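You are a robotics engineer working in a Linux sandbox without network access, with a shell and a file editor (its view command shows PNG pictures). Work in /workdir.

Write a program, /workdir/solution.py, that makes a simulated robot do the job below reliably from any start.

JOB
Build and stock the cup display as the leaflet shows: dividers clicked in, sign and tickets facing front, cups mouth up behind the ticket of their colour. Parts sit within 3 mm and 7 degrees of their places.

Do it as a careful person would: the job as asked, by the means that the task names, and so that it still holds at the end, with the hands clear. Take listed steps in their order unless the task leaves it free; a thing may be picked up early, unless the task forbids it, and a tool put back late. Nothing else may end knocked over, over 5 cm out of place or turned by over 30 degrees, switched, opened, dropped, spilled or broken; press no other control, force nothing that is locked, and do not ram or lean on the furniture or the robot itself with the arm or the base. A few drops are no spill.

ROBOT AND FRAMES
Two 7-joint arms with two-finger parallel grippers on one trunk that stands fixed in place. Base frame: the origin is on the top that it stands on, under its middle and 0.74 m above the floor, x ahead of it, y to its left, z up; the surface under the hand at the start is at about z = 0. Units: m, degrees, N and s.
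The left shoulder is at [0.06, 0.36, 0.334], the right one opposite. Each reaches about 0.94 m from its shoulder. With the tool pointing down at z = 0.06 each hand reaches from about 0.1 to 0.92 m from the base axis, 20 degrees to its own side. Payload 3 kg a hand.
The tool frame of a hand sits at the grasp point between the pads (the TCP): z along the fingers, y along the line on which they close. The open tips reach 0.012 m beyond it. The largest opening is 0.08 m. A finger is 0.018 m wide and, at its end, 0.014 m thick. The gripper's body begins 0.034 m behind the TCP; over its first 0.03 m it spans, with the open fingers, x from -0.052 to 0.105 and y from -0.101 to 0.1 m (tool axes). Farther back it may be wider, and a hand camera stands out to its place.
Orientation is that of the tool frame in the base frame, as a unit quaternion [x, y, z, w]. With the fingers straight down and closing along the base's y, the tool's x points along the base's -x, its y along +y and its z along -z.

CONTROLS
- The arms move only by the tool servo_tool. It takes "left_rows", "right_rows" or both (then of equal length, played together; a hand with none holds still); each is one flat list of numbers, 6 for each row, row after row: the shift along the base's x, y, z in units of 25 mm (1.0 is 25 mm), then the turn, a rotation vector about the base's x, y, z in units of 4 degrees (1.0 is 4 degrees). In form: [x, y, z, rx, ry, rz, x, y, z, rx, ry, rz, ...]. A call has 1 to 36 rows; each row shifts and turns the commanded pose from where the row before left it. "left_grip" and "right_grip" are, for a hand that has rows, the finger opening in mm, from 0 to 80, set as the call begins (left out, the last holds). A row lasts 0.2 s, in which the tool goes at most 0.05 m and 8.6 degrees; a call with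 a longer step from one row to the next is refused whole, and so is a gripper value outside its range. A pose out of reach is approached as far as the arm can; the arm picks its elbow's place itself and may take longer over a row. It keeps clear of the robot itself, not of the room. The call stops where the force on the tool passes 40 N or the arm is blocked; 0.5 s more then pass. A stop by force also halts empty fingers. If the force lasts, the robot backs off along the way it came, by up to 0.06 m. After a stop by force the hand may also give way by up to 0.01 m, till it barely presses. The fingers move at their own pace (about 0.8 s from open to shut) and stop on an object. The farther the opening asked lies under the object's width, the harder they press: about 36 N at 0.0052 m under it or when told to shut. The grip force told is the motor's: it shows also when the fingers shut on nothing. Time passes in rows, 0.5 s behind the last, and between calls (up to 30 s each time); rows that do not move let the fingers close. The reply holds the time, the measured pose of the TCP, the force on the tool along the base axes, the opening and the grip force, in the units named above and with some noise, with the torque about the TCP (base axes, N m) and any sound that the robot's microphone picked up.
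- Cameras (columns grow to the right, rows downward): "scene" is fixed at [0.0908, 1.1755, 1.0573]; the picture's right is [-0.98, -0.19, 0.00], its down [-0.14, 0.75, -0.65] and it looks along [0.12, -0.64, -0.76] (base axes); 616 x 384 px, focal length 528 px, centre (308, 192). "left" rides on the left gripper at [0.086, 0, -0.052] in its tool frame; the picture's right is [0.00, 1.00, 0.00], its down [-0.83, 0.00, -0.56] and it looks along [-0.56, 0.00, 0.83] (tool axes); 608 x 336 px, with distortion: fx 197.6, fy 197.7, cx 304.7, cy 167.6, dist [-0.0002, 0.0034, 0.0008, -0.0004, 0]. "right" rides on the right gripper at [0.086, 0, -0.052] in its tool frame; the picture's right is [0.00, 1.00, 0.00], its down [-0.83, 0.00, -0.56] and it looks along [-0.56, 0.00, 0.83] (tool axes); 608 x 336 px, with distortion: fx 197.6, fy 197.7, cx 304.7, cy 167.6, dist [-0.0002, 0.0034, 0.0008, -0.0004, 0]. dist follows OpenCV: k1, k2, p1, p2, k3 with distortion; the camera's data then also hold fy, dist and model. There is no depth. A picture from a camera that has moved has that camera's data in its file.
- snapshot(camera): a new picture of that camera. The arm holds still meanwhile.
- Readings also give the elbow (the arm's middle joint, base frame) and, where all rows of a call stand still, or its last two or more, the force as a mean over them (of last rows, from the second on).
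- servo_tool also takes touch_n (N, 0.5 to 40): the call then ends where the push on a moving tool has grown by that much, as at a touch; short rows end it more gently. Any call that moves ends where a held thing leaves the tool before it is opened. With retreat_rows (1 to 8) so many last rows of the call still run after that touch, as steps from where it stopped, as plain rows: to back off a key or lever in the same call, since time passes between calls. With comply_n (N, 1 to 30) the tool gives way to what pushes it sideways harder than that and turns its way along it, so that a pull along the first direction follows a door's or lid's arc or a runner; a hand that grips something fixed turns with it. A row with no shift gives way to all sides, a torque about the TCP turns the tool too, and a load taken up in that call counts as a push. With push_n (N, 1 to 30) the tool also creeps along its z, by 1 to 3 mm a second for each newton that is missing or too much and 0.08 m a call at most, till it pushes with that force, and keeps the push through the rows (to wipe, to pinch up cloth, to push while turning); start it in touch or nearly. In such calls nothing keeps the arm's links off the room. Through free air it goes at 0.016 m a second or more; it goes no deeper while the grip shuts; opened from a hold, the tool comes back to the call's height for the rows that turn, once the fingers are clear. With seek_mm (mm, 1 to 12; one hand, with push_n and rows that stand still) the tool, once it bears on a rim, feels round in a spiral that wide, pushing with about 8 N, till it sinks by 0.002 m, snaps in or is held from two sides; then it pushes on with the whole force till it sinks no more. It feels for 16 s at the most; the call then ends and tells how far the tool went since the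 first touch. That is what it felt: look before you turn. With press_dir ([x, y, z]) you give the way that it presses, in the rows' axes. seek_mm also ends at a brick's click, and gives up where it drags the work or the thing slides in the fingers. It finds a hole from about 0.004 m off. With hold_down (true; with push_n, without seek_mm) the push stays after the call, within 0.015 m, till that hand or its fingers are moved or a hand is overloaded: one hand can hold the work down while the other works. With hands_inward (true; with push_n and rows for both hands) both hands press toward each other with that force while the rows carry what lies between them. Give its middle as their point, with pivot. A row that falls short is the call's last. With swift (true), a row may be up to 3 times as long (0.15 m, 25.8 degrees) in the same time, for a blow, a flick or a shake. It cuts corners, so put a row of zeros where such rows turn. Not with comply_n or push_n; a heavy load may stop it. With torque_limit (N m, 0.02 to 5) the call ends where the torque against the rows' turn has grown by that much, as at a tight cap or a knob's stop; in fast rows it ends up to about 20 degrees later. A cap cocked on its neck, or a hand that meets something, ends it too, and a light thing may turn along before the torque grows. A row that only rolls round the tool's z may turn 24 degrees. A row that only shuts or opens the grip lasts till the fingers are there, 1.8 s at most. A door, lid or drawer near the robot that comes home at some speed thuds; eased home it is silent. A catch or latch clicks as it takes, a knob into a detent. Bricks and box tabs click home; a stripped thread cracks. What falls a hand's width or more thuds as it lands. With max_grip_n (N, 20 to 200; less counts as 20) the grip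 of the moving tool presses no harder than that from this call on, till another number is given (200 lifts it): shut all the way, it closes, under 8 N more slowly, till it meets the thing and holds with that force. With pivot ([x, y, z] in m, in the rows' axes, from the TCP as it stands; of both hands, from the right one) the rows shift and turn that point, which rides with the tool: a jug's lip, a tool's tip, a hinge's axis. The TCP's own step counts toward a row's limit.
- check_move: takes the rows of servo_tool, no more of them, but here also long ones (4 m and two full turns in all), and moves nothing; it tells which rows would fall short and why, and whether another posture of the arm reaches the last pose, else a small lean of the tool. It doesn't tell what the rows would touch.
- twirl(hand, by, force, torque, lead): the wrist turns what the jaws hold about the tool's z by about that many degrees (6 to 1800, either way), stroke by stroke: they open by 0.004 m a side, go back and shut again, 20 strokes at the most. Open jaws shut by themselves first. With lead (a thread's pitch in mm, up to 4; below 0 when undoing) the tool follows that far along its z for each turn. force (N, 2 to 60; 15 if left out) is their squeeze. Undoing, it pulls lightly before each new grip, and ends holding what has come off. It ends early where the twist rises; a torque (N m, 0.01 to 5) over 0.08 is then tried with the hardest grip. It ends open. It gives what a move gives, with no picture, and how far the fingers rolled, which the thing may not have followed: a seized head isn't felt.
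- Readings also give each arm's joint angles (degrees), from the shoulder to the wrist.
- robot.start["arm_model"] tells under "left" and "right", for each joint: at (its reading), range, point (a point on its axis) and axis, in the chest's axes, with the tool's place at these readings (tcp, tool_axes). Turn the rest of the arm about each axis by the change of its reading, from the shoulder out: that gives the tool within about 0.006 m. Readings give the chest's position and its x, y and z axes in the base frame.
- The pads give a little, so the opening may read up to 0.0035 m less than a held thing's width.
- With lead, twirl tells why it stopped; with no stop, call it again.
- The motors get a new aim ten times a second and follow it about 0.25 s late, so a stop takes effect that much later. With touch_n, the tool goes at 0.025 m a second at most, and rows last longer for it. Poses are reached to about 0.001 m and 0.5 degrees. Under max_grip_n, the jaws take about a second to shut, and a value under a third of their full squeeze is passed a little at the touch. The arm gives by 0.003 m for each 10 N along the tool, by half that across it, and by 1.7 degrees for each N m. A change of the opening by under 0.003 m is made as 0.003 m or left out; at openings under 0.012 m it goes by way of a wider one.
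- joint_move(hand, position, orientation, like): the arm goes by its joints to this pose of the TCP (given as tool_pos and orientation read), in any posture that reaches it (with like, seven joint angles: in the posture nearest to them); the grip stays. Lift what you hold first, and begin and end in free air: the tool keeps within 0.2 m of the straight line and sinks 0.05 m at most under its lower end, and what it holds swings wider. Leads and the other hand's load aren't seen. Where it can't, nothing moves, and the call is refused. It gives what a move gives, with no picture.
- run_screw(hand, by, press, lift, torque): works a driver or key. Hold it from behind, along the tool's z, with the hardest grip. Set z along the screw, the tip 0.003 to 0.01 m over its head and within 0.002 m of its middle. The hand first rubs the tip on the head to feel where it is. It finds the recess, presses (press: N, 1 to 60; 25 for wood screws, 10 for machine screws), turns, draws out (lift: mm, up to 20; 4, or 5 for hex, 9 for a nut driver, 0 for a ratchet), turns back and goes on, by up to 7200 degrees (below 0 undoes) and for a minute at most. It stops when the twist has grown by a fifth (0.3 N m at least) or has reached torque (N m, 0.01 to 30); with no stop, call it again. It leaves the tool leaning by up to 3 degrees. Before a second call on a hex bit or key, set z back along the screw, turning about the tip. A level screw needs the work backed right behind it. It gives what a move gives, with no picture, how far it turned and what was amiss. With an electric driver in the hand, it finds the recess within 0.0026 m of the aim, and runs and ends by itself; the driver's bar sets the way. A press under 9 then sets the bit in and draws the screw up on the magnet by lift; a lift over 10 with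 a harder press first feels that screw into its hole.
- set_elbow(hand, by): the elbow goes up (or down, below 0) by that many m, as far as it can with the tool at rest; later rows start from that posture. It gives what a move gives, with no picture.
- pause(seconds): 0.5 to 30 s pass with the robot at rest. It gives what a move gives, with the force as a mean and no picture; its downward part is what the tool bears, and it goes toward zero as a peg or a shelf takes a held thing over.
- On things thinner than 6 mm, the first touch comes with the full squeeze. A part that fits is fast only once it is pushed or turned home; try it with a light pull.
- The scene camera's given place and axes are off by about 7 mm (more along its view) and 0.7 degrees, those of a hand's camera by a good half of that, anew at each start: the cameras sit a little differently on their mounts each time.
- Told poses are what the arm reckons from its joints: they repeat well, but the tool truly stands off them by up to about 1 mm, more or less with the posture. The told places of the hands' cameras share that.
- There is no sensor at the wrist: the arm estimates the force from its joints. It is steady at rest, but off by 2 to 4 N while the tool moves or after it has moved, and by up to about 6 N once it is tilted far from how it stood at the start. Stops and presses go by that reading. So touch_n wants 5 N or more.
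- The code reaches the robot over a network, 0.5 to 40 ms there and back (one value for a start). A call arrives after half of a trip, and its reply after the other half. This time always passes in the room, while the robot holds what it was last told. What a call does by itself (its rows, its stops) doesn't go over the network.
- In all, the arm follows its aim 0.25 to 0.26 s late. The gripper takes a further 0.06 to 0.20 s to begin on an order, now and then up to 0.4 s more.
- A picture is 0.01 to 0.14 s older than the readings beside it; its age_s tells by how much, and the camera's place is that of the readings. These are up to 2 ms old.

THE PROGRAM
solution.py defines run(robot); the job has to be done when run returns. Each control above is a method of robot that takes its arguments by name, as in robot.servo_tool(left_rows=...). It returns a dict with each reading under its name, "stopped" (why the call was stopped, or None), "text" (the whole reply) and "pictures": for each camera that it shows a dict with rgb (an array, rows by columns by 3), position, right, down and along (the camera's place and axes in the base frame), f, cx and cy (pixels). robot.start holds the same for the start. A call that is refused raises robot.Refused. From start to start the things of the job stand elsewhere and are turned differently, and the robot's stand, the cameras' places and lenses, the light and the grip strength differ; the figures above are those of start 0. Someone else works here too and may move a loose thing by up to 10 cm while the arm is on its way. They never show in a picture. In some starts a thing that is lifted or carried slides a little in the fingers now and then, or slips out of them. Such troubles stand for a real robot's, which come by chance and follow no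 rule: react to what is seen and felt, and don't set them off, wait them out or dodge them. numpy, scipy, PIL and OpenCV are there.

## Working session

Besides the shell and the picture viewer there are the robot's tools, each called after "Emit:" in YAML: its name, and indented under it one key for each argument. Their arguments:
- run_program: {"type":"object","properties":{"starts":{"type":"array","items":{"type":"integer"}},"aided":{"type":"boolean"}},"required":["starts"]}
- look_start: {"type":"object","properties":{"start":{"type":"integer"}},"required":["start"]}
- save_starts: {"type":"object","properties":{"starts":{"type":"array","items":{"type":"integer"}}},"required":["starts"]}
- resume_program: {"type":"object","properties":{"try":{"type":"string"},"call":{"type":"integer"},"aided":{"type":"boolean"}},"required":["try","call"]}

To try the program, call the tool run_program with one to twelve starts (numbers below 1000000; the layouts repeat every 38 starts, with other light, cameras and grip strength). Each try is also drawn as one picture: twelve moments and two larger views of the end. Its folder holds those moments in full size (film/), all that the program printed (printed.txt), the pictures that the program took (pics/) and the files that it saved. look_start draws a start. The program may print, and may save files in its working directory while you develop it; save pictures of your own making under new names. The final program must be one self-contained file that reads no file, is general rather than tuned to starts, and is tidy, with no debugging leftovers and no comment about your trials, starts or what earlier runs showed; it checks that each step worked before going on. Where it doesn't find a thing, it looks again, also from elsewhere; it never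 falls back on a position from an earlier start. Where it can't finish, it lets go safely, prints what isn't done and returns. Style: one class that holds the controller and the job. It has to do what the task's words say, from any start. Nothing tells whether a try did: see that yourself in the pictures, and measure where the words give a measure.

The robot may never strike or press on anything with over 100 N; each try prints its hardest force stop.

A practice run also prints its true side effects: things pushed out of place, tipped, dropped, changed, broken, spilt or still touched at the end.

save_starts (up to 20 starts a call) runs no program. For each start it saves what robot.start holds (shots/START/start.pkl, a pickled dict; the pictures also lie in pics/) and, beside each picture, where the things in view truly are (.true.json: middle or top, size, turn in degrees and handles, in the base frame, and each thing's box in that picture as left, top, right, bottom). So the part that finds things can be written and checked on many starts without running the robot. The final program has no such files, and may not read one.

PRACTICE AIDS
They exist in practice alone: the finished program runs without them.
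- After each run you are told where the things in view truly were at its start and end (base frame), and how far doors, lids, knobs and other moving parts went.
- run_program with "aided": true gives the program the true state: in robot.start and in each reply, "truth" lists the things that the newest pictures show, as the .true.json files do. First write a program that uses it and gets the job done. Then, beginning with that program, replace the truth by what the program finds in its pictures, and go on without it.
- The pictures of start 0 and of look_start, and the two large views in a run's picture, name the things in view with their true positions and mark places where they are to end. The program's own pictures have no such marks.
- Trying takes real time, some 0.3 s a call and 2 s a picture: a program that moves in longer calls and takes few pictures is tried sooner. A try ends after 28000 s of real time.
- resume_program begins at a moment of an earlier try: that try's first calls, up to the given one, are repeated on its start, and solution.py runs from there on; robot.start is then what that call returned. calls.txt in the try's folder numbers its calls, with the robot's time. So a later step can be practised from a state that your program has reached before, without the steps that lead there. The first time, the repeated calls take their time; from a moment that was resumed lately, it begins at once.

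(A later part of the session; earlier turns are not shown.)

```bash
cd /workdir && cat src/b_model.py src/c_grasp.py
```

```text
# ---------------------------------------------------------------- the room and the kit

TABLE = solid(shift(0.4, 0, -0.5), (2, 2, 0.5))
WALLS = [solid(shift(1.33, 0, 0), (0.5, 2, 2)), solid(shift(-0.95, 0, 0), (0.5, 2, 2)),
         solid(shift(0, 1.5, 0), (2, 0.45, 2)), solid(shift(0, -1.5, 0), (2, 0.45, 2))]
BENCH, WITHIN_REACH = ((0.05, -0.6), (0.66, 0.9)), np.array([0.38, 0, 0])
NOT_YET_SEEN = [solid(shift(0.4, 0, 0), (2, 2, 0.16)), solid(shift(1.08, 0, 0), (0.5, 2, 0.28))]
LOW_THINGS = solid(shift(0.4, 0, 0), (2, 2, 0.055))
# The arms' feet and the mast between them, with the berth that the arms keep from them.
ROBOT_SOLIDS = np.array(
    [post(0.06, y, -0.1, 0.16, 0.104) for y in (-0.36, 0.36)]
    + [solid(shift(-0.03, y, 0), (0.09, 0.12, 0.145), 0.03) for y in (-0.36, 0.36)]
    + [post(0, 0, -0.1, 0.07, 0.053), solid(shift(-0.016, 0, 0.087), (0.099, 0.032, 0.023)),
       solid(shift(0, 0, 0.1) @ turn("y", -12.5) @ shift(z=0.5), (0.03, 0.03, 0.5), 0.03)])
ARM_MARGIN = 0.015
TRAVEL_MARGIN = 0.015

SIZE = {"divider": np.array([140, 4, 46]) * MM, "stop": np.array([52, 5, 50]) * MM,
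        "ticket": np.array([52, 5, 36]) * MM, "sign": np.array([220, 4, 150]) * MM,
        "cup": np.array([58, 58, 60]) * MM}
SEAT, SLOT_DEPTH = 6 * MM, 13 * MM
LANES = {"red": 70 * MM, "yellow": 0.0, "green": -70 * MM}
DIVIDER_ROWS = np.array([-105, -35, 35, 105]) * MM
SLOT_ROW = {"ticket": -98 * MM, "stop": -76 * MM, "sign": 81 * MM}
CUP_ROWS = (-35 * MM, 35 * MM)
KIT = {"divider": 4, "stop": 3, "ticket": 3, "cup": 6, "sign": 1}
RACK_SLOTS = {kind: [shift(x * MM, y * MM, 5 * MM + SIZE[kind][2] / 2) for x in (-68, 0, 68)]
              for kind, y in (("ticket", 24), ("stop", -24))}
LIFT = {"divider": 0.07, "stop": 0.06, "ticket": 0.06, "cup": 0.08, "sign": 0.08}
REST_HEIGHT = {"divider": 4 * MM, "stop": 2.5 * MM, "ticket": 2.5 * MM, "sign": 2 * MM}
CUP_ON_ITS_SIDE = shift(z=24.3 * MM) @ turn("y", 82.3)
USUAL_TILTS = {"divider": (7, 25), "stop": (18,), "ticket": (18,), "cup": (35,), "sign": (7, 22)}
BACK_OFF = 0.07
# How a finger tips up a fallen sign: its slope, the tool's lean, and in mm how far the finger is under it and has shoved it.
RAISING = ((0, 4, -1, -6), (0, 4, -1, 3), (3, 8, -1, 10), (8, 22, 2, 15), (18, 30, 9, 15), (32, 30, 16, 15))
SAG = 0.9 / MM  # degrees by which a part held by its edges swings down, for its distance from the pads
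ENTRY_PITCH = {"divider": 6.5, "stop": 6.5, "ticket": 6.5, "sign": 4.5}
RIM_TOUCH = {"divider": 8 * MM, "stop": 4 * MM, "ticket": 4 * MM, "sign": 4 * MM}
PROBES = np.array([0, 1.2, -1.2, 2.4, -2.4, 0.6, -0.6, 1.8, -1.8]) * MM
WAGS = np.array([0, 1.4, -1.4, 2.4, -2.4]) * MM
TOLERANCE = {"cup": 1.8 * MM, "ticket": 5 * MM, "sign": 2.6 * MM}
REVIEW_AFTER = {"cup": 2.3 * MM, "sign": 3 * MM}
ATTEMPTS = 8

# What each kind of thing fills, as boxes in its own frame: centre, half size and rounding in mm.
SHAPES = {
    "divider": [((0, 0, 0), (70, 2, 23), 0), ((0, 0, -17), (70, 6, 6), 0)],
    "stop": [((0, 0, 0), (26, 2.5, 25), 0)],
    "ticket": [((0, 0, 0), (26, 2.5, 18), 0)],
    "sign": [((0, 0, 0), (110, 2, 75), 0)],
    "cup": [((0, 0, 0), (29, 29, 30), 29)],
    "tray": [((0, 0, 3), (75, 123, 3), 0), ((-88.5, 0, 10), (18.5, 123, 10), 0),
             ((81.5, 0, 10), (11.5, 123, 10), 0)],
    "rack": [((0, 0, 9), (104, 42, 9), 0)],
    "holder": [((0, 0, 9), (121, 25, 9), 0)],
}


def thing(kind, pose, colour=None, stand=None):
    return SimpleNamespace(kind=kind, pose=pose, colour=colour, place=None, stand=stand, home=pose, inspected=False)


def places_in(tray):
    """Where the leaflet puts each part, in the order of its steps."""
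    spots = [("divider", None, 0, y, 0) for y in DIVIDER_ROWS]
    spots += [("stop", None, SLOT_ROW["stop"], y, 90) for y in LANES.values()]
    spots += [("ticket", colour, SLOT_ROW["ticket"], y, 90) for colour, y in LANES.items()]
    spots += [("cup", colour, x, y, 0) for x in CUP_ROWS for colour, y in LANES.items()]
    spots += [("sign", None, SLOT_ROW["sign"], 0, 90)]
    return [SimpleNamespace(kind=kind, colour=colour, lane=y, slotted=kind != "cup", item=None,
                            pose=tray @ planar(x, y, yaw, SEAT + SIZE[kind][2] / 2))
            for kind, colour, x, y, yaw in spots]


def pitched(kind, side, along, across, sink, pitch, wag=0.0):
    """A part's pose in the frame of its place, one lower corner leading and `sink` below the slot's lip."""
    corner = SIZE[kind] / 2 * (side, 0, -1)
    return (frame(corner + (side * along, across, SLOT_DEPTH)) @ turn("y", side * pitch)
            @ shift(z=-sink) @ turn("z", np.degrees(wag / SIZE[kind][0])) @ frame(-corner))


def slot_offsets(kind, side, pose):
    """The `along`, `across` and `sink` of a pitched pose."""
    corner = SIZE[kind] / 2 * (side, 0, -1)
    offset = apply(pose, corner) - corner
    sink = (SLOT_DEPTH - offset[2]) / pose[2, 2]
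    crossing = offset + sink * pose[:3, 2]
    return side * crossing[0], crossing[1], sink


def solids_of(item):
    return [solid(item.pose @ frame(np.array(centre) * MM), np.array(half) * MM, rounding * MM)
            for centre, half, rounding in SHAPES[item.kind]]


def leaflet_solid(foot):
    return solid(foot @ turn("x", 28) @ shift(0, -0.08, 0.155), (0.22, 0.085, 0.16))


def part_spheres(kind, pose):
    """Spheres that fill a part."""
    if kind == "rack":
        grid = [(x, y, 0.012) for x in np.linspace(-0.095, 0.095, 15) for y in (-0.033, 0.033)]
        return np.c_[apply(pose, grid), np.full(len(grid), 0.011)]
    if kind == "cup":
        return np.c_[apply(pose, [(0, 0, -0.006), (0, 0, 0.012)]), (0.03, 0.032)]
    length, _, height = SIZE[kind] / 2 - 5 * MM
    xs, zs = (np.linspace(-half, half, int(half / 0.011) + 2) for half in (length, height))
    grid = [(x, 0, z) for x in xs for z in zs]
    return np.c_[apply(pose, grid), np.full(len(grid), 7 * MM)]


CAMERA = shift(0.086, 0, -0.052) @ turn("y", -34.2) @ turn("z", 90)


# ---------------------------------------------------------------- grasps

def grasp(pose, width, spare, cost, sides=(1, -1), drop=0.0, release=8 * MM, force=200, shut=0.0, sag=0.0):
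    """A tool pose in the part's frame. Either of `sides` may lead into a slot, to be let go `drop` above its seat."""
    return SimpleNamespace(pose=pose, width=width, opening=width + spare, release=width + release,
                           cost=cost, sides=sides, drop=drop, force=force, shut=shut, sag=sag)


def held_spheres(kind, hold, pose):
    """Spheres that fill a part at a pose in the tool frame, and the room into which it may swing between the pads."""
    return np.vstack([part_spheres(kind, turn("y", angle) @ pose) for angle in {0, hold.sag}])


def usable(kind, holds):
    """The grasps in which the gripper's body keeps off the part, cheapest first."""
    body = solids_of(thing(kind, np.eye(4)))
    return sorted((hold for hold in holds
                   if solid_gaps(apply(hold.pose, BODY_SPHERES[:, :3]), BODY_SPHERES[:, 3], body).min() > 4 * MM),
                  key=lambda hold: hold.cost)


@functools.cache
def grasps_from_above(kind):
    """Grasps of an upright part. Long parts are taken near one end, so that they do not pivot on their leading corner."""
    length, thickness, height = SIZE[kind]
    found = []
    if kind == "cup":
        for lean, heading, depth, flip in itertools.product((0, 15, -15, 30, -30), range(15, 360, 30), (7, 0), (0, 180)):
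            wall = turn("z", heading) @ shift(0, 27 * MM, height / 2 - 1 * MM) @ turn("x", -8) @ shift(z=-depth * MM)
            pose = wall @ turn("y", lean) @ turn("z", flip) @ DOWN
            found.append(grasp(pose, 3 * MM, 10 * MM, abs(lean) / 25 + 0.8 * (depth < 7), release=10 * MM, force=20))
        return usable(kind, found)
    depths = {"divider": (9, 2), "stop": (7,), "ticket": (5,), "sign": (15,)}[kind]
    offsets = {"divider": (25, 15, 40), "sign": (70, 55)}.get(kind, (0, 12))
    for lean, offset, side, depth, spare, flip in itertools.product(
            (0, 12, -12, 24, -24, 36, -36), offsets, (1, -1), depths, (16, 9), (0, 180)):
        if offset or side > 0:
            pose = shift(side * offset * MM, 0, height / 2 - depth * MM) @ turn("y", lean) @ turn("z", flip)
            cost = abs(lean) / 40 + 0.6 * offsets.index(offset) + 0.8 * (depth < depths[0]) + 0.5 * (spare < 16)
            found.append(grasp(pose @ DOWN, thickness, spare * MM, cost, (side,) if offsets[0] else (1, -1)))
    if kind in ("stop", "ticket"):
        for lean, offset, above, spare, flip in itertools.product(
                (0, 10, -10, 15, -15, 20, -20, 25, -25, 30, -30, 35, -35), (0, 4, -4), (-1, 2.5), (12, 2), (90, -90)):
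            pose = shift(0, offset * MM, height / 2 + above * MM) @ turn("x", lean) @ turn("z", flip)
            cost = 0.4 + abs(lean) / 40 + abs(offset) / 8 + 0.5 * (above > 0) + 0.2 * (spare < 12)
            found.append(grasp(pose @ DOWN, length, spare * MM, cost, drop=6 * MM, release=3 * MM, force=30))
    return usable(kind, found)


def grasps_when_fallen(item):
    """Grasps of a flat part that lies on its face, by two edges, level with the lower. One that leans lets the part swing."""
    length, thickness, height = SIZE[item.kind]
    ways = [(2, offset * MM * X) for offset in (0, 15, -15, 30, -30, 42, -42) if abs(offset) * MM < length / 2 - 9 * MM]
    ways += [(0, offset * MM * UP) for offset in (0, 9, -9) if length < 0.07]
    found = []
    for (axis, spot), lean, spare, flip in itertools.product(ways, (0, 10, -10), (14, 7), (0, 180)):
        width, slope = SIZE[item.kind][axis], abs(item.pose[2, axis])
        x, y, z = apply(item.pose, spot)
        z += 14.5 * MM * np.cos(np.radians(lean)) + 9 * MM * np.sin(np.radians(abs(lean)))
        z -= max(REST_HEIGHT[item.kind], slope * width / 2)
        tool = planar(x, y, yaw_of(item.pose) + 90 * (axis == 0), z) @ turn("y", lean) @ turn("z", flip) @ DOWN
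        cost, sag = 50 * norm(spot) + 3 * bool(lean) + (spare < 14), -SAG * (inverse(tool) @ item.pose)[0, 3]
        if slope < 0.42:
            found.append(grasp(inverse(item.pose) @ tool, width, spare * MM, cost, sag=sag))
    return usable(item.kind, found)


def grasps_when_tipped(cup):
    """Grasps of a cup on its side, round its body or by its ends. Shut fingers would crush it, so they squeeze only a little."""
    x, y, z = cup.pose[:3, 2]
    level, found = inverse(cup.pose) @ frame(cup.pose[:3, 3]) @ turn("z", np.degrees(np.arctan2(y, x))), []
    for along, above, lean, spare, flip in itertools.product((-6, -17, 6), (2, 8), (0, 15, -15), (16, 8), (0, 180)):
        width = (50.4 + 0.27 * along) * MM
        pose = shift(z=along * MM) @ level @ turn("y", lean) @ shift(z=above * MM) @ turn("z", flip)
        cost = abs(along + 6) / 20 + 0.5 * (above > 2) + abs(lean) / 30 + 0.5 * (spare < 16)
        found.append(grasp(pose @ DOWN, width, spare * MM, cost, force=20, shut=width - 6 * MM))
    for lean, spare, flip in itertools.product((0, 25, -25), (16, 8), (90, -90)):
        pose = level @ turn("y", -np.degrees(np.arcsin(z))) @ turn("x", lean) @ shift(z=21 * MM) @ turn("z", flip)
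        found.append(grasp(pose @ DOWN, 0.06, spare * MM, 2 + abs(lean) / 50 + 0.5 * (spare < 16), force=20, shut=0.053))
    return usable("cup", found)


def raising(pose, hold):
    """The tool poses in which the lower finger tips a fallen sign up by the middle of its top edge, and how it then stands."""
    under, (_, thickness, height) = -np.sign(pose[2, 1]), SIZE["sign"]
    hinge, turned = shift(0, under * thickness / 2, -height / 2), frame(rotation=hold.pose[:3, :3])

    def tipped(slope, shove):
        return pose @ shift(z=-shove * MM) @ hinge @ turn("x", under * slope)

    strokes = [tipped(slope, shove) @ shift(z=height) @ turn("x", under * (90 - slope - lean))
               @ shift(0, -under * 0.04, (12 - depth) * MM) @ turned for slope, lean, depth, shove in RAISING]
    rising = [tipped(slope, RAISING[-1][-1]) @ inverse(hinge) for slope in (60, 70, 80, 90)]
    return strokes + [sign @ shift(x=-hold.pose[0, 3]) @ hold.pose for sign in rising] + [rising[-1] @ hold.pose]


def fingertip_on(end, hold):
    """The tool pose, turned as in the grasp, at which one shut finger rests on the middle of a divider's top."""
    axes = (end @ hold.pose)[:3, :3]
    tip = (np.clip(-0.05 * axes[2, 0], -9 * MM, 9 * MM), 7 * MM, 12 * MM)
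    return frame(apply(end, SIZE["divider"] / 2 * UP) - axes @ tip, axes)


def alike(kind, pose):
    """The poses in which a part looks the same."""
    return [pose @ turn("z", angle) for angle in range(0, 360, 30)] if kind == "cup" else [pose]


def upright(item):
    return item.pose[2, 2] > 0.7


@functools.cache
def grasps_in_the_air(kind):
    """Grasps of a part that the other hand holds. It may have swung there, so the wider the fingers open the better."""
    openings = (0.024,) if kind == "cup" else (0.078, 0.062, 0.048, 0.034)
    found = [SimpleNamespace(**{**vars(hold), "opening": opening, "cost": hold.cost + 30 * (0.078 - opening)})
             for hold in grasps_from_above(kind) for opening in openings
             if opening > hold.width + 20 * MM and hold.opening > hold.width + 9.5 * MM]
    return sorted(found, key=lambda hold: hold.cost)


def hands_apart(first, second):
    """Whether one hand can come to its grasp and the other can leave its own without their touching."""
    def swept(hold, opening, backs):
        spheres = hand_spheres(opening)
        spheres[:len(BODY_SPHERES), 3] += 5 * MM
        return (np.vstack([apply(hold.pose @ shift(z=-back), spheres[:, :3]) for back in backs]),
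                np.tile(spheres[:, 3], len(backs)))

    backs = (0, 0.015, 0.035)
    return min(sphere_gaps(*swept(first, first.width, (0,)), *swept(second, second.opening, backs)),
               sphere_gaps(*swept(first, first.opening, backs), *swept(second, second.width, (0,)))) > 5 * MM


def sidesteps(first, second):
    """How far to the side the taking fingers come in, at the first go and the second, to allow for a part that has sagged."""
    if first.shut:
        return [np.eye(4)]
    away = np.sign(first.pose[:3, 2] @ second.pose[:3, 1])
    sagged = inverse(second.pose) @ first.pose @ turn("y", first.sag / 2) @ inverse(first.pose) @ second.pose
    usual = np.clip(away * sagged[1, 3], 0, second.opening / 2 - 9 * MM)
    return [shift(y=away * aside) for aside in (usual, usual + 22 * MM)]


def meeting_poses(giver, first, second, y):
    """Poses of a part in the air at which both tools point down and toward each other: low and near y to begin with."""
    giving, taking = first.pose[:3, 2], second.pose[:3, 2]
    toward = (0, -1 if giver == "left" else 1, 0)
    facing = Rotation.align_vectors([toward, (0, 0, -1)], [unit(giving - taking), unit(giving + taking + 1e-3)])[0]
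    spots = [(np.clip(y, -0.25, 0.25), 0.17), (np.clip(y, -0.15, 0.15), 0.24), (0, 0.36)]
    for (y, z), swing, heading in itertools.product(spots, (20, -10, 50), (0, 30, -30)):
        yield planar(0.38, y, heading, z) @ turn("y", -swing) @ frame(rotation=facing.as_matrix())
```

```bash
cd /workdir && cat src/g_handle.py
```

```text
    # ------------------------------------------------------------ choosing a grasp

    def approach(self, hand, item, stages, clearance):
        """The posture above the last of some low tool poses, each with its opening, from which the hand reaches all."""
        key = (hand, id(item), *((np.round(tool, 4) + 0.0).tobytes() for tool, _ in stages), stages[0][1])
            if id(item) not in self.known:
                self.known[id(item)] = np.array(self.solids(without=[item]))
            self.known[key] = self.search_approach(hand, stages, self.known[id(item)], LIFT[item.kind], clearance)

    def search_approach(self, hand, stages, solids, lift, clearance):
        gap = FAR
        for tool, opening in stages:
            spheres = hand_spheres(opening)
            centres = np.array([apply(shift(z=up) @ tool, spheres[:, :3]) for up in (0, 0.008, 0.02)])
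            gap = min(gap, solid_gaps(centres, spheres[:, 3], solids).min() - clearance)
            if gap < 0 or solid_gaps(centres, spheres[:, 3], ROBOT_SOLIDS).min() < self.berth:
                return None
        poses = [tool for tool, _ in stages]
        poses += [shift(z=share * lift) @ poses[-1] for share in (0.5, 1)]
        found = self.posture_for(hand, poses, BODY_SPHERES, solids, -0.01, RAISED)
        if found:
            found.cost += np.exp(-gap / (2 * MM))
            found.cost += 2 * sum(hand == other and np.abs(pose - poses[-1]).max() < 0.05 for other, pose in self.shunned)
        return found

    def way_to_take(self, hand, item, hold):
        clearance = min(1 * MM, (hold.opening - hold.width) / 2 - 1.5 * MM) if upright(item) else 1.5 * MM
        if item.kind == "cup":
            clearance = -0.5 * MM
        return self.approach(hand, item, [(item.pose @ hold.pose, hold.opening)], clearance)

    def way_to_leave(self, hand, item, hold, place):
        """The cheapest way to leave the part at the place: its end pose, its leading side and the posture above."""
        ways, opening = [], hold.release if place.slotted or item.kind == "cup" else hold.width + 16 * MM
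        if not upright(place):
            opening = hold.opening
        for end, side in itertools.product(alike(item.kind, place.pose), hold.sides if place.slotted else (0,)):
            stages = [(shift(z=hold.drop * abs(side)) @ end @ hold.pose, opening)]
            if side:
                entries = [pitched(item.kind, side, along, 0, sink, ENTRY_PITCH[item.kind])
                           for along, sink in ((0, 4 * MM), (RIM_TOUCH[item.kind], 2.5 * MM))]
                stages += [(end @ entry @ hold.pose, hold.width) for entry in entries]
            if side and item.kind == "divider":
                stages.insert(0, (fingertip_on(end, hold), 0))
            way = self.approach(hand, item, stages, -0.5 * MM if hold.drop else 0.5 * MM)
            if way:
                ways.append(SimpleNamespace(hand=hand, hold=hold, end=end, side=side, opening=opening, **vars(way)))
        return min(ways, key=lambda way: way.cost, default=None)

    def plan_transfer(self, item, place, bound=np.inf):
        """The cheapest way in which one hand takes an upright part and leaves it at the place."""
        best = None
        for hold, hand in itertools.product(grasps_from_above(item.kind) if upright(item) else (), HANDS):
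            if hold.cost + 1.0 > bound:
                break
            leave = self.way_to_leave(hand, item, hold, place)
            take = leave and hold.cost + leave.cost < bound and self.way_to_take(hand, item, hold)
            cost = take and hold.cost + take.cost + leave.cost + 4 * max(detour(hand, [take.joints, leave.joints]) - 0.08, 0)
            if take and cost < bound:
                bound = cost
                best = SimpleNamespace(item=item, place=place, hand=hand, hold=hold, joints=take.joints,
                                       meeting=None, leave=leave, cost=bound)
        return best

    def plan_meeting(self, giver, item, first, second, picked):
        """Where in the air, and in which postures, one hand can pass a part to the other from the posture `picked`."""
        taker, solids = OTHER[giver], self.solids(without=[item]) + [LOW_THINGS]
        back, best = shift(z=-BACK_OFF), None
        loaded = np.vstack([hand_spheres(first.opening), held_spheres(item.kind, first, inverse(first.pose))])
        spheres = hand_spheres(second.opening)
        for pose in meeting_poses(giver, first, second, item.pose[1, 3]):
            centres = np.array([apply(pose @ second.pose @ aside, spheres[:, :3]) for aside in (np.eye(4), *sidesteps(first, second))])
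            if solid_gaps(centres, spheres[:, 3], solids).min() < TRAVEL_MARGIN:
                continue
            give = self.posture_for(giver, [pose @ first.pose @ back, pose @ first.pose], loaded, solids, TRAVEL_MARGIN, RAISED)
            take = give and self.posture_for(taker, [pose @ second.pose, pose @ second.pose @ back],
                                             WRIST_SPHERE, solids, TRAVEL_MARGIN, give.joints)
            if take and give.cost + take.cost < 3:
                cost = give.cost + take.cost + 10 * detour(giver, [picked, give.joints]) + 5 * pose[2, 3]
                if not best or cost < best.cost:
                    best = SimpleNamespace(give=give.joints, take=take.joints, cost=cost)
            if best and best.cost < 3.5:
                break
        return best

    def plan_handover(self, item, place, bound=np.inf):
        """A way in which one hand picks up a fallen part and the other takes it over by its top."""
        if upright(item):
            return None
        holds = grasps_when_tipped(item) if item.kind == "cup" else grasps_when_fallen(item)
        takes = [(hand, hold, self.way_to_take(hand, item, hold)) for hold, hand in itertools.product(holds, HANDS)]
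        takes = sorted((take for take in takes if take[2]), key=lambda take: take[1].cost + take[2].cost)
        for hand, first, take in takes:
            cost = first.cost + take.cost
            for second in grasps_in_the_air(item.kind) if cost < bound else ():
                leave = hands_apart(first, second) and self.way_to_leave(OTHER[hand], item, second, place)
                meeting = leave and self.plan_meeting(hand, item, first, second, take.joints)
                if meeting:
                    return SimpleNamespace(item=item, place=place, hand=hand, hold=first, joints=take.joints,
                                           meeting=meeting, leave=leave, cost=cost)
        return None

    def plan_raising(self, item, place, bound=np.inf):
        """A way in which one hand tips up a sign that lies flat on the table and leaves it at the place."""
        best = None
        for hold, hand in itertools.product(grasps_from_above("sign") if item.pose[2, 3] < 5 * MM else (), HANDS):
            leave = hold.pose[2, 2] < -0.999 and hold.cost < 0.3 and self.way_to_leave(hand, item, hold, place)
            strokes = raising(item.pose, hold)
            stages = [(tool, 0.08) for tool in (shift(z=LIFT["sign"]) @ strokes[-1], *strokes[::-1])]
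            take = leave and self.approach(hand, item, stages, -1.5 * MM)
            if take and take.cost + leave.cost < bound:
                bound = take.cost + leave.cost
                best = SimpleNamespace(item=item, place=place, hand=hand, hold=hold, joints=take.joints,
                                       meeting=None, leave=leave, cost=bound)
        return best

    def resting_spots(self, item):
        """Clear spots in and around the tray on which a part can stand for a while."""
        spots = [(x, y, 0) for x, y in ((0.15, -0.08), (0.15, 0), (0.15, 0.08), (0, -0.18), (0, 0.18), (0.08, 0.2), (0, 0.25))]
        spots += [(x, y, SEAT) for y in LANES.values() for x in (-0.03, 0.03)]
        others = self.solids(without=[item])[1:]
        for (x, y, z), yaw in itertools.product(spots, (0, 90, 180, 270)):
            pose = self.tray.pose @ planar(x, y, yaw, z + SIZE[item.kind][2] / 2)
            spheres = part_spheres(item.kind, shift(z=0.02) @ pose)
            if solid_gaps(spheres[:, :3], spheres[:, 3], others).min() > 10 * MM:
                yield SimpleNamespace(pose=pose, slotted=False)

    def plan_regrasp(self, item, place, bound=np.inf):
        """A way to stand a part on a spot from which it can be taken anew and brought to its place."""
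        best, pose = None, item.pose
        for spot in self.resting_spots(item):
            item.pose = spot.pose
            second = self.plan_transfer(item, place, bound - 1.0)
            item.pose = pose
            first = second and (self.plan_transfer if upright(item) else self.plan_handover)(item, spot, bound - second.cost)
            if first:
                best, bound = first, first.cost + second.cost - 0.3
                best.cost += second.cost
        return best

    def ways_to_take(self, item):
        for hold, hand in itertools.product(grasps_from_above(item.kind), HANDS):
            way = self.way_to_take(hand, item, hold)
            if way and way.cost < 3:
                yield SimpleNamespace(item=item, hand=hand, hold=hold, joints=way.joints)

    def move_stand(self, stand, pose):
        """Notes that a rack or holder now stands elsewhere, with the parts in it."""
        for item in self.things:
            if item.stand is stand:
                item.pose = pose @ inverse(stand.pose) @ item.pose
        stand.pose, self.known = pose, {}

    def plan_drag(self, rack):
        """If a card is out of reach, a way to draw the rack a little by another, so that all are within reach."""
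        cards = [item for item in self.things if item.stand is rack]
        self.known, here = {}, rack.pose
        reachable = [card for card in cards if next(self.ways_to_take(card), None)]
        if len(reachable) in (0, len(cards)):
            return None
        handles = [way for card in reachable for way in itertools.islice(self.ways_to_take(card), 4)]
        others, plan = self.solids(without=[rack, *cards])[1:], None
        for distance, angle in itertools.product((0.025, 0.04), (0, 40, -40, 75, -75, 110)):
            step = apply(turn("z", angle), (distance, 0, 0)) + rack.home[:3, 3] - here[:3, 3]
            spheres = part_spheres("rack", frame(step) @ here)
            if not plan and solid_gaps(spheres[:, :3], spheres[:, 3], others).min() > 3 * MM:
                self.move_stand(rack, frame(step) @ here)
                if all(next(self.ways_to_take(card), None) for card in cards):
                    plan = next((way for way in handles if self.way_to_take(way.hand, way.item, way.hold)), None)
                if plan:
                    plan.step = step
                self.move_stand(rack, here)
        return plan

    def plan_sweep(self, item):
        """A way to slide a fallen flat part under the fingertips onto the open table, away from what it leans on."""
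        if upright(item) or item.kind not in REST_HEIGHT:
            return None
        others, points = self.solids(without=[item])[1:], part_spheres(item.kind, item.pose)[:, :3]
        downhill = -np.clip(item.pose[2, :3] / (0.15, 1, 0.4), -1, 1) * SIZE[item.kind] * (0.2, 0, 0.3)
        x, y, z = apply(item.pose, downhill)

        def gaps(step):
            return solid_gaps(points + np.linspace(0 * step, step, 33)[:, None], 0.0, others).min(1)

        def room(step):
            return solid_gaps((points + step) * (1, 1, 0), 0.0, [*others, *ROBOT_SOLIDS]).min()

        steps = [apply(turn("z", angle), (distance, 0, 0))
                 for distance in (0.05, 0.08, 0.12, 0.16, 0.2) for angle in range(0, 360, 30)]
        steps = [step for step in steps if gaps(step).min() > min(gaps(step)[0], 2 * MM) - 1 * MM and room(step) > 0.012]
        for step in sorted(steps, key=lambda step: norm(step) - 4 * gaps(0.02 * unit(step))[-1] - 10 * room(step)
                           + 0.3 * norm(step + (x, y, 0) - WITHIN_REACH)):
            tools = [planar(x, y, yaw, z + 14 * MM) @ DOWN for yaw in range(0, 360, 45)]
            ways = [SimpleNamespace(item=item, hand=hand, hold=None, tool=tool, step=step, **vars(way))
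                    for tool, hand in itertools.product(tools, HANDS)
                    if (way := self.approach(hand, item, [(frame(share * step) @ tool, 0) for share in (1, 0.5, 0)], 0))]
            if ways:
                return min(ways, key=lambda way: way.cost)
        return None

    def vacant(self, place, item):
        """Whether no other loose part lies on the place."""
        others = [row for other in self.things if other.kind in KIT and not other.place and other is not item
                  for row in solids_of(other)]
        spheres = part_spheres(item.kind, place.pose)
        return solid_gaps(spheres[:, :3], spheres[:, 3], [WALLS[0], *others]).min() > 0

    def open_places(self, kind):
        return [place for place in self.places if place.kind == kind and not place.item]

    def plan_placing(self, kind, loose):
        """The plan for bringing one of some parts to a place. The middle lane's card should not go in last, for want of room."""
        places = self.open_places(kind)
        if kind in ("stop", "ticket"):
            first = [place for place in places if place.lane == 0 or len(places) != 2]
        else:
            first = places[:1]
        later = [place for place in places if not any(place is other for other in first)]
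        planners = (self.plan_transfer, 2), (self.plan_handover, 2), (self.plan_regrasp, 6)
        if kind == "sign":
            planners = planners[0], (self.plan_raising, 2)
        for places, (planner, good_enough) in itertools.product((first, later), planners):
            best = None
            if planner == self.plan_regrasp:
                middle = np.mean([item.pose[:3, 3] for item in loose] or [np.zeros(3)], 0)
                loose = sorted(loose, key=lambda item: norm(item.pose[:3, 3] - middle))
            for place, item in itertools.product(places, loose):
                if item.colour == place.colour and self.vacant(place, item) and not (best and best.cost < good_enough):
                    best = planner(item, place, best.cost if best else np.inf) or best
            if best:
                return best
        return None

    def plans(self, kind):
        """Plans for the next part of a kind, best first. A divider on the tray is seen to before it gets hemmed in."""
        self.known = {}
        loose = [item for item in self.things if item.kind == kind and not item.place]
        for items in ([item for item in loose if kind == "divider" and not self.unclaimed(item.pose, ["tray"])], loose):
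            yield from (self.plan_sweep(item) for item in items if abs(item.pose[2, 2]) > 0.3 or self.fumbled)
            yield self.plan_placing(kind, items)
            yield from map(self.plan_sweep, items)
```

```bash
cd /workdir && cat src/f_look.py
```

```text
    # ------------------------------------------------------------ looking

    def look(self, hand):
        self.servo(hand, rest=1)
        picture = self.robot.snapshot(camera=hand)["pictures"][hand]
        return view_of(hand, picture, self.tool(hand), self.mounts[hand], self.opening(hand), self.on_tool(hand))

    def look_from(self, poses, hands=HANDS, enough=np.inf):
        """Pictures from those of the tool poses that an empty hand reaches, the nearer hand first."""
        views = []
        for pose in poses:
            for hand in sorted(hands, key=lambda hand: pose[1, 3] * MIRROR[hand][1]):
                if len(views) < enough and not self.load[hand] and self.go_to(hand, pose):
                    self.set_opening(hand, 0.08)
                    views.append(self.look(hand))
                    break
        return views

    def look_over_bench(self, azimuth=0):
        spots = [(0.49, y) for y in (0.1, 0.3, 0.5, 0.7)] + [(0.3, y) for y in (0.7, 0.5, 0.3, 0.1, -0.1, -0.3, -0.5)]
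        spots += [(0.49, y) for y in (-0.5, -0.3, -0.1)]
        return self.look_from([looking_at(x, y, azimuth) for x, y in spots])

    def look_round(self, x, y):
        poses = [looking_at(x + dx, y + dy, azimuth, 12, 0.36) for azimuth in (0, 60, -60)
                 for dx, dy in ((0, 0.09), (0, -0.09), (0.1, 0))]
        return self.look_from(poses, enough=3)

    def look_closely(self, x, y):
        return self.look_from([looking_at(x, y, azimuth, 32, 0.22) for azimuth in (90, -90, 0, 45, -45, 135, -135)], enough=3)

    def find_tray(self, views):
        """Adds close views of what looks most like the tray and calibrates the cameras on it. Its pose, if it is the tray."""
        def align():
            for hand in {view.hand for view in views}:
                align_by_pads([view for view in views if view.hand == hand])

        align()
        model = looks("tray")
        for _, pose in candidates(views, model.sought, *BENCH, model.yaws, 1):
            for hand in HANDS[::-1]:
                poses = [looking_at(*pose[:2, 3], azimuth, lean, distance)
                         for lean, distance in ((20, 0.3), (35, 0.33)) for azimuth in (90, -90, 0, 45, -45, 120)]
                views += self.look_from(poses, [hand], enough=3)
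            align()
            mounts, pose = calibrated(views, pose)
            if all(support([view for view in views if view.hand == hand], model.edges, pose)[0] > 0.5 for hand in HANDS):
                self.mounts = mounts
                return pose
        return None

    def survey(self):
        """Finds the tray, how the cameras sit, the parts, and what else the arms must keep off."""
        views = []
        for azimuth in (0, 45, -45):
            views += self.look_over_bench(azimuth)
            if (pose := self.find_tray(views)) is not None:
                break
        else:
            raise RuntimeError("the tray is nowhere to be seen")
        self.tray, self.at_work = thing("tray", pose), pose[:2, 3]
        self.things, self.places = [self.tray], places_in(pose)
        self.take_stock(views, *BENCH)
        if self.missing():
            views += self.look_over_bench(30)
            self.take_stock(views, *BENCH)
        self.fixtures = [TABLE, *WALLS, *self.obstacles(views)]

    def obstacles(self, views):
        """The leaflets on their stands and the tall things of other jobs."""
        feet = []
        for fit in sightings(views, "leaflet", (self.tray.pose[0, 3] + 0.15, BENCH[0][1]), BENCH[1], 12):
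            if all(norm(fit.pose[:3, 3] - foot[:3, 3]) > 0.4 for foot in feet):
                feet.append(fit.pose)
        found = [leaflet_solid(foot) for foot in feet] or NOT_YET_SEEN[1:]
        columns = columns_over(views, *BENCH)
        known = found + [row for item in self.things for row in solids_of(item)]
        strange = solid_gaps(columns * (1, 1, 0) + (0, 0, 0.01), 0.0, known) > 0.022
        return found + [post(x, y, 0, height + 0.015, 0.012) for x, y, height in columns[strange]]

    # ------------------------------------------------------------ keeping track of the parts

    def missing(self):
        return [kind for kind, count in KIT.items() if sum(item.kind == kind for item in self.things) < count]

    def take_stock(self, views, low, high, upset=False):
        """Replaces what is known of the loose things between two corners of the table by what the views show."""
        def stays(item):
            x, y = (item.stand or item).pose[:2, 3]
            inside = low[0] < x < high[0] and low[1] < y < high[1]
            return item.place or item.inspected or item.kind in ("tray", "holder") or not inside

        doubtful = [item for item in self.things if not stays(item)] + self.lost
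        self.things, self.lost = [item for item in self.things if stays(item)], []
        for item in doubtful:
            if item.kind in KIT and not item.stand:
                fit = measured(views, guise_of(item), item.pose)
                if fit.share > 0.55 and item.pose[2, 2] > 0.998:
                    item.pose = fit.pose
                    self.things.append(item)
                else:
                    self.leads.append((item.kind, item.pose[:2, 3]))
        if not any(item is self.rack for item in self.things):
            for fit in sightings(views, "rack", low, high, 2)[:1]:
                self.read_rack(views, fit.pose)
        for kind in ("sign", "cup", "divider"):
            guises = [kind, *lying_guises(kind)] if kind in self.missing() else []
            fits = [fit for guise in guises for fit in sightings(views, guise, low, high, 3 * KIT[kind])]
            for fit in sorted(fits, key=lambda fit: -fit.merit):
                item = thing(kind, fit.pose)
                if kind in self.missing() and self.unclaimed(fit.pose, (kind, "tray")):
                    if upset and (kind == "divider" or not upright(item)):
                        self.inspect(kind, fit.pose[:2, 3])
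                    else:
                        self.note(views, item)

    def unclaimed(self, pose, kinds):
        """Whether no known thing of these kinds stands where a part is sighted."""
        others = [row for item in self.things if item.kind in kinds for row in solids_of(item)]
        return solid_gaps(np.array([[*pose[:2, 3], 8 * MM]]), 0.0, [WALLS[0], *others])[0] > 4 * MM

    def note(self, views, item):
        """Adds a sighted part to the known things, the right way round."""
        if item.kind == "cup":
            item.colour = colour_of(views, item.pose)
        if item.kind == "ticket":
            item.pose = label_out(views, item.pose)
        if item.kind == "divider" and upright(item) and item.pose[0, 0] < 0:
            item.pose = measured(views, "divider", item.pose @ turn("z", 180)).pose
        if item.kind == "divider" and not upright(item):
            item.pose = nose_found(views, item.pose)
        if item.kind == "sign" and item.pose[2, 1] < -0.5:
            # Its back is blank: the end that is nearer to where it stood is taken for its foot.
            stood = next((other for other in self.things if other.kind == "holder"), self.tray).pose[:3, 3]
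            item.pose = max(item.pose, item.pose @ turn("y", 180), key=lambda pose: pose[:3, 2] @ (pose[:3, 3] - stood))
        if item.kind == "sign" and upright(item) and self.unclaimed(item.pose, ["tray"]):
            foot = apply(item.pose, (0, 0, -SIZE["sign"][2] / 2))
            self.things = [other for other in self.things if other.kind != "holder"]
            self.things.append(thing("holder", planar(*foot[:2], yaw_of(item.pose))))
        if item.kind != "cup" or item.colour:
            self.things.append(item)

    def wanted(self, kind):
        """A part of this kind that is not among the known things."""
        had = [item.colour for item in self.things if item.kind == kind]
        return thing(kind, np.eye(4), next(colour for colour in LANES if colour not in had) if kind == "ticket" else None)

    def inspect(self, kind, spot):
        """Looks closely at what may be a missing part. True if it is one, however it has come to rest."""
        item, views = self.wanted(kind), self.look_closely(*spot) or self.look_round(*spot)
        for fit in fallen_sightings(views, guise_of(item), spot, 0.035):
            if fit.merit > 0.5 and self.unclaimed(fit.pose, KIT):
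                item.pose, item.inspected = fit.pose, True
                self.note(views, item)
                return kind != "cup" or bool(item.colour)
        return False

    def search_fallen(self, kind, spot):
        """Looks for a missing part round a spot: from afar, then closely at what may be it."""
        tried = []
        for fit in fallen_sightings(self.look_round(*spot), guise_of(self.wanted(kind)), spot, 0.14):
            where = fit.pose[:2, 3]
            if len(tried) < 4 and self.unclaimed(fit.pose, KIT) and all(norm(where - other) > 0.03 for other in tried):
                tried.append(where)
                if self.inspect(kind, where):
                    return

    def follow_tray(self, views):
        """Notes where the tray is now, with all that is in it, if it has been pushed."""
        here, edges = self.tray.pose, looks("tray").edges
        for fit in sightings(views, "tray", here[:2, 3] - 0.12, here[:2, 3] + 0.12, 1):
            if fit.evidence > 1.15 * support(views, edges, here)[1]:
                change = measured(self.look_closely(*fit.pose[:2, 3]) + views, "tray", fit.pose).pose @ inverse(here)
                for each in (self.tray, *self.places, *(place.item for place in self.places if place.item)):
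                    each.pose = change @ each.pose

    def read_rack(self, views, pose):
        """Notes the rack and the cards in it. The tickets' prices face away from the stops."""
        def tickets(pose):
            shares = [{colour: measured(views, f"{colour} ticket", pose @ slot, (2, 1.5)).share for colour in LANES}
                      for slot in RACK_SLOTS["ticket"]]
            return [(max(share, key=share.get), pose @ slot)
                    for slot, share in zip(RACK_SLOTS["ticket"], shares) if max(share.values()) > 0.4]

        pose = max(pose, pose @ turn("z", 180), key=lambda pose: len(tickets(pose)))
        home = self.rack.home if self.rack and norm(self.rack.home[:3, 3] - pose[:3, 3]) < 0.05 else pose
        self.rack = thing("rack", pose)
        self.rack.home = home
        self.things += [self.rack, *(thing("ticket", slot, colour, self.rack) for colour, slot in tickets(pose))]
        stops = sorted((measured(views, "stop", pose @ slot, (1.5,)).share, index) for index, slot in enumerate(RACK_SLOTS["stop"]))
        for share, index in stops[::-1]:
            if share > 0.3 and "stop" in self.missing():
                self.things.append(thing("stop", pose @ RACK_SLOTS["stop"][index], stand=self.rack))

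    def look_again(self, hand, item):
        """Measures a part anew from just above it, with the camera of the hand that is to take it."""
        views = [self.look(hand)]
        whole = item.stand or item
        edges = np.vstack([moved(looks(guise_of(other)).edges, inverse(whole.pose) @ other.pose)
                           for other in self.things if other is whole or other.stand is whole])
        fit = best_fit(views, edges, [whole.pose], freedom_of(guise_of(whole), whole.pose), (6, 4, 3, 2, 1.5))
        just_seen, self.just_looked = self.just_looked, False
        if fit.share > 0.35:
            self.move_stand(whole, fit.pose)
        elif not just_seen:
            raise RuntimeError(f"a {item.kind} does not show where it was")

    def check_placed(self, hand, item):
        """Whether a part that was just let go stands where it should. The depth felt in its slot vouches for a clear one."""
        if item.kind in ("divider", "stop"):
            return True
        guesses, edges = [item.pose], looks(guise_of(item)).edges
        freedom = np.eye(6)[:, (0, 1, 4)] * (1, 1, 30) if item.kind == "ticket" else freedom_of(item.kind, item.pose)
        if item.kind == "sign":
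            foot = shift(z=SIZE["sign"][2] / 2)
            guesses = [item.pose @ inverse(foot) @ turn("x", lean) @ foot for lean in range(-6, 7, 2)]
        for thorough in (item.kind == "sign", True):
            views = self.look_round(*item.pose[:2, 3]) if thorough else [self.look(hand)]
            fit = best_fit(views, edges, guesses, freedom, (5, 3, 2, 1.5))
            if fit.share > 0.35:
                break
        else:
            raise RuntimeError(f"a {item.kind} is not where it was let go")
        off, askew = step_between(item.pose, fit.pose)
        true = norm(off) < TOLERANCE[item.kind] and norm(askew) < 5
        if item.kind != "ticket" or not true:
            item.pose = fit.pose
        return true

    def review_cups(self, limit):
        """Looks over the display and takes the cups that no longer stand true off the list of what is done."""
        views, displaced = self.look_round(*self.tray.pose[:2, 3]), False
        for place in self.places:
            if views and place.kind == "cup" and (item := place.item):
                fit = measured(views, "cup", item.pose, (5, 3, 2, 1.5))
                if fit.share < 0.35 or norm(fit.pose[:3, 3] - place.pose[:3, 3]) > limit:
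                    item.pose, item.place, place.item, displaced = fit.pose, None, None, True
        return displaced
```

```bash
cd /workdir && cat lg.sh; for s in 116 134; do echo "=== $s"; awk '/STATE at/{f=1} f' runs/065_start$s/log.txt | grep -v '^ *servo\|^ *sv' | cut -c1-170 | head -70; done
```

```text
#!/bin/bash
for d in "$@"; do echo "== $d"; grep -E "SLIP|SWEEP|TRAY|CRASH|BAD|truth|^end|^\[|SAY|^  ! .*(push|thud)|missing \[.+\]" runs/$d/log.txt | grep -v "SAY.*slipped\|thud" | sed 's/ None//; s/  */ /g; s/\. / /g; s/\.\]/]/g; s/SAY Setback://' | cut -c1-${W:-110}; done
=== 116
STATE at 388.3
[388s 721r] sign  [434.6 599.4] l w4 lean0 at[-70,0,60] op20 to [383.  330.7] side-1 c2.4
  seen sign [-0.3,0.3,0.0] y-1 t2 share 0.98
   SLIP [434.5 606.3 142.2]
SAY Setback: a sign slipped out of the left hand.
  RECOVER 414s Setback: a sign slipped out of the left hand.  [('l', array([423.9, 536.9, 202.7]), np.float64(13.5))]
    TRAY [302.  330.5] -> [302.3 330.6] 0.3
    truth sign None [432. 600.  86.] (-96.0, 5) off 1000 now 6.5
    missing []
STATE at 452.7
[453s 787r] sign  [433.1 597.7] l w4 lean0 at[70,0,60] op20 to [383.3 331. ] side1 c2.1
  seen sign [3.1,-0.6,6.0] y0 t5 share 0.94
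    feel False [4.4 0.4 2.6] []
    feel False [-3.1  1.   4.4] []
    along True [7.  0.9 4.9]
    feel True [ 6.1  2.1 12.2] [(0.0, 6)]
  placed sign [9.9,-5.8,6.0] y-0 t6 fit [ 8.  -7.6 -0.4] share 0.53 False BAD
[507s 853r] sign  [390.9 339.1] r w4 lean0 at[-70,0,60] op20 to [383.3 331. ] side-1 c0.8
  seen sign [4.5,-0.1,6.4] y-0 t6 share 0.59
    feel False [5.  0.2 3. ] []
    feel False [-3.2 -0.1  4.8] []
    along True [6.7 0.7 4.7]
    feel True [ 6.5  2.4 13.2] [(0.0, 3)]
  placed sign [-3.0,2.3,6.0] y-0 t3 fit [2.1 0.4 0. ] share 0.09 True BAD
SAY Not done: stop, stop, stop, red ticket, yellow ticket, green ticket, red cup, yellow cup, green cup, red cup, yellow cup, green cup.
end 566.1 928 placed 5
=== 134
STATE at 367.8
[368s 707r] sign  [449.2 556.1] l w4 lean0 at[-70,0,60] op20 to [383.  330.3] side-1 c2.3
  seen sign [0.2,1.5,0.0] y0 t2 share 0.96
   SLIP [450.3 563.9 158.5]
SAY Setback: a sign slipped out of the left hand.
  RECOVER 390s Setback: a sign slipped out of the left hand.  [('l', array([443.9, 494.1, 218.5]), np.float64(14.4))]
    truth sign None [446. 558.  86.] (-93.0, 5) off 1000 now 7.6
    missing []
STATE at 403.0
[403s 745r] sign  [447.9 553.8] l w4 lean24 at[70,0,60] op20 to [383.  330.3] side1 c1.8
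  seen sign [4.3,1.0,6.1] y0 t5 share 0.76
    feel False [4.3 0.2 2.4] []
    feel False [-3.1  0.3  4.5] []
    along True [6.2 0.8 5.1]
    feel True [ 6.7  1.9 11.6] [(0.0, 7)]
  placed sign [9.7,6.0,6.0] y-0 t6 fit [ 0.8  4.4 -0.1] share 0.08 False BAD
[452s 803r] sign  [378.6 331.1] r w4 lean0 at[-70,0,60] op20 to [383.  330.3] side-1 c0.8
  seen sign [3.8,-0.3,6.1] y-0 t6 share 0.83
    feel False [ 4.3 -0.9  3.3] []
    feel False [-3.7 -0.7  4.4] []
    along True [ 6.2 -0.1  4.7]
    feel True [ 5.7  1.8 13.2] [(0.1, 7)]
  placed sign [-2.3,2.0,6.0] y-0 t3 fit [ 4.  -0.2 -0. ] share 0.08 False BAD
SAY Not done: stop, stop, stop, red ticket, yellow ticket, green ticket, red cup, yellow cup, green cup, red cup, yellow cup, green cup, sign.
end 507.6 875 placed 4
```

```bash
cd /workdir && ls runs/065_start116 runs/065_start116/film | head -50; cat dev.py | head -80
```

```text
runs/065_start116:
calls.txt
film
film.png
log.txt
meta.json
pics
printed.txt
solution.py
state.pkl
state_453.pkl

runs/065_start116/film:
00_0s.png
01_23s.png
02_48s.png
03_72s.png
04_96s.png
05_148s.png
06_188s.png
07_242s.png
08_305s.png
09_383s.png
10_479s.png
11_566s.png


# ======== development only
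import time as _time, pickle as _pickle, traceback as _tb
np.set_printoptions(suppress=True,linewidth=200)
_LOG=None
def log(*a):
    global _LOG
    if _LOG is None: _LOG=open('log.txt','w')
    _LOG.write(' '.join(str(x) for x in a)+'\n'); _LOG.flush()
def mm(v): return (np.asarray(v)*1000).round(1)
def extra(s): return [l[:90] for l in s.now['text'].split('\n') if not l.startswith(('left_','right_','time_s','chest','left joints','right joints','stop'))]
def show(s,h,tag=''):
    d,r=step_between(s.aim[h],s.tool(h))
    log(tag,h[0],mm(s.tool(h)[:3,3]),'e',mm(d),r.round(1),'F',np.round(s.now[h+'_ft_force']).astype(int),'w',mm(s.opening(h)),(s.now['stopped'] or '')[:110],extra(s) or '')
def truth_of(reply):
    T=reply.get('truth',[]); return T['things'] if isinstance(T,dict) else T
def truth_things(T):
    out=[]
    for t in T:
        n=t['name'];c=t['centre'];col=next((k for k in LANES if k in n),None); it=None
        if 'divider' in n: it=thing('divider',planar(c[0],c[1],t['yaw']+90,c[2])@turn('x',t['tilt']*(t['tilt']>45)))
        elif 'front stop' in n: it=thing('stop',planar(c[0],c[1],t['yaw']+180,c[2]))
        elif 'price ticket' in n: it=thing('ticket',planar(c[0],c[1],t['yaw']+180,c[2]),col)
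        elif n=='header sign': it=thing('sign',planar(c[0],c[1],t['yaw']+180,c[2]))
        elif n.startswith('small') and n.endswith('cup'): it=thing('cup',planar(c[0],c[1],0,c[2]),col)
        if it: it.raw=(t['yaw'],t['tilt']); out.append(it)
    return out
def hdesc(h):
    h=SimpleNamespace(**vars(h))
    z=h.pose[:3,2]
    return f"w{h.width*1000:.0f} lean{np.degrees(np.arccos(min(1,-z[2]))):.0f} at{mm(h.pose[:3,3]).astype(int).tolist()} op{h.opening*1000:.0f}".replace(', ',',')
def desc(p):
    if not p: return None
    return f"{p.item.kind} {p.item.colour or ''} {mm(p.item.pose[:2,3])} {p.hand[0]} {hdesc(p.hold)}"+(f" -> {hdesc(p.leave.hold)}" if p.meeting else '')+f" to {mm(p.leave.end[:2,3])} side{p.leave.side} c{p.cost:.1f}"
def camera_pose(position,azimuth,lean):
    return frame(position)@turn('z',azimuth)@turn('y',34-lean)@DOWN@shift(*-CAMERA[:3,3])
def trace():
    "log every low servo call"
    old=CupDisplay.servo
    def servo(s,hand,*poses,**k):
        r=old(s,hand,*poses,**k); c=getattr(s,'ctx',None)
        if c:
            end,side=c; L=s.load[hand]; P=inverse(end)@s.tool(hand)@L.pose
            log('   ',mm(slot_offsets(L.item.kind,side,P)),'rot',Rotation.from_matrix(P[:3,:3]).as_rotvec(degrees=True).round(1),'F',(end[:3,:3].T@s.now[hand+'_ft_force']).round().astype(int),'w',mm(s.opening(hand)),'seek' if 'seek_mm' in k else '',(s.now['stopped'] or '')[29:60],[e for e in extra(s) if 'heard' in e] or '')
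        elif s.now['stopped'] or extra(s): show(s,hand,'  !')
        return r
    CupDisplay.servo=servo
    ins=CupDisplay.insert
    def insert(s,hand,end,side):
        s.ctx=(end,side)
        try: return ins(s,hand,end,side)
        finally: s.ctx=None
    CupDisplay.insert=insert
    co=CupDisplay.carry_out
    def carry_out(s,p):
        log(f"[{s.now['time_s']:.0f}s {_time.time()-T0:.0f}r]",desc(p)); return co(s,p)
    CupDisplay.carry_out=carry_out
T0=_time.time()
def complete(things):
    "fill in the rack, the holder and cards missing from the truth"
    t=next((t for t in things if t.kind=='ticket'),None)
    if t is None: return things
    R=t.pose@shift(-{'green':1,'red':0,'yellow':-1}[t.colour]*.068,-.024); R[2,3]=0
    new=[thing('ticket',R@shift(k*.068,.024,.023),c) for c,k in (('green',1),('red',0),('yellow',-1))]+[thing('stop',R@shift(k*.068,-.024,.03)) for k in (1,0,-1)]
    keep=[]
    for t in things+new:
        if not any(o.kind==t.kind and norm(o.pose[:3,3]-t.pose[:3,3])<.006 for o in keep): keep.append(t)
    keep.append(thing('rack',R))
    for t in keep:
        if t.kind in('stop','ticket') and np.abs(apply(inverse(R),t.pose[:3,3])[:2]).tolist()<[.08,.03] and abs(apply(inverse(R),t.pose[:3,3])[1])<.03: t.stand=keep[-1]
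    for t in things:
        if t.kind=='sign': H=t.pose.copy(); H[2,3]=0; keep.append(thing('holder',H)); break
    return keep
```

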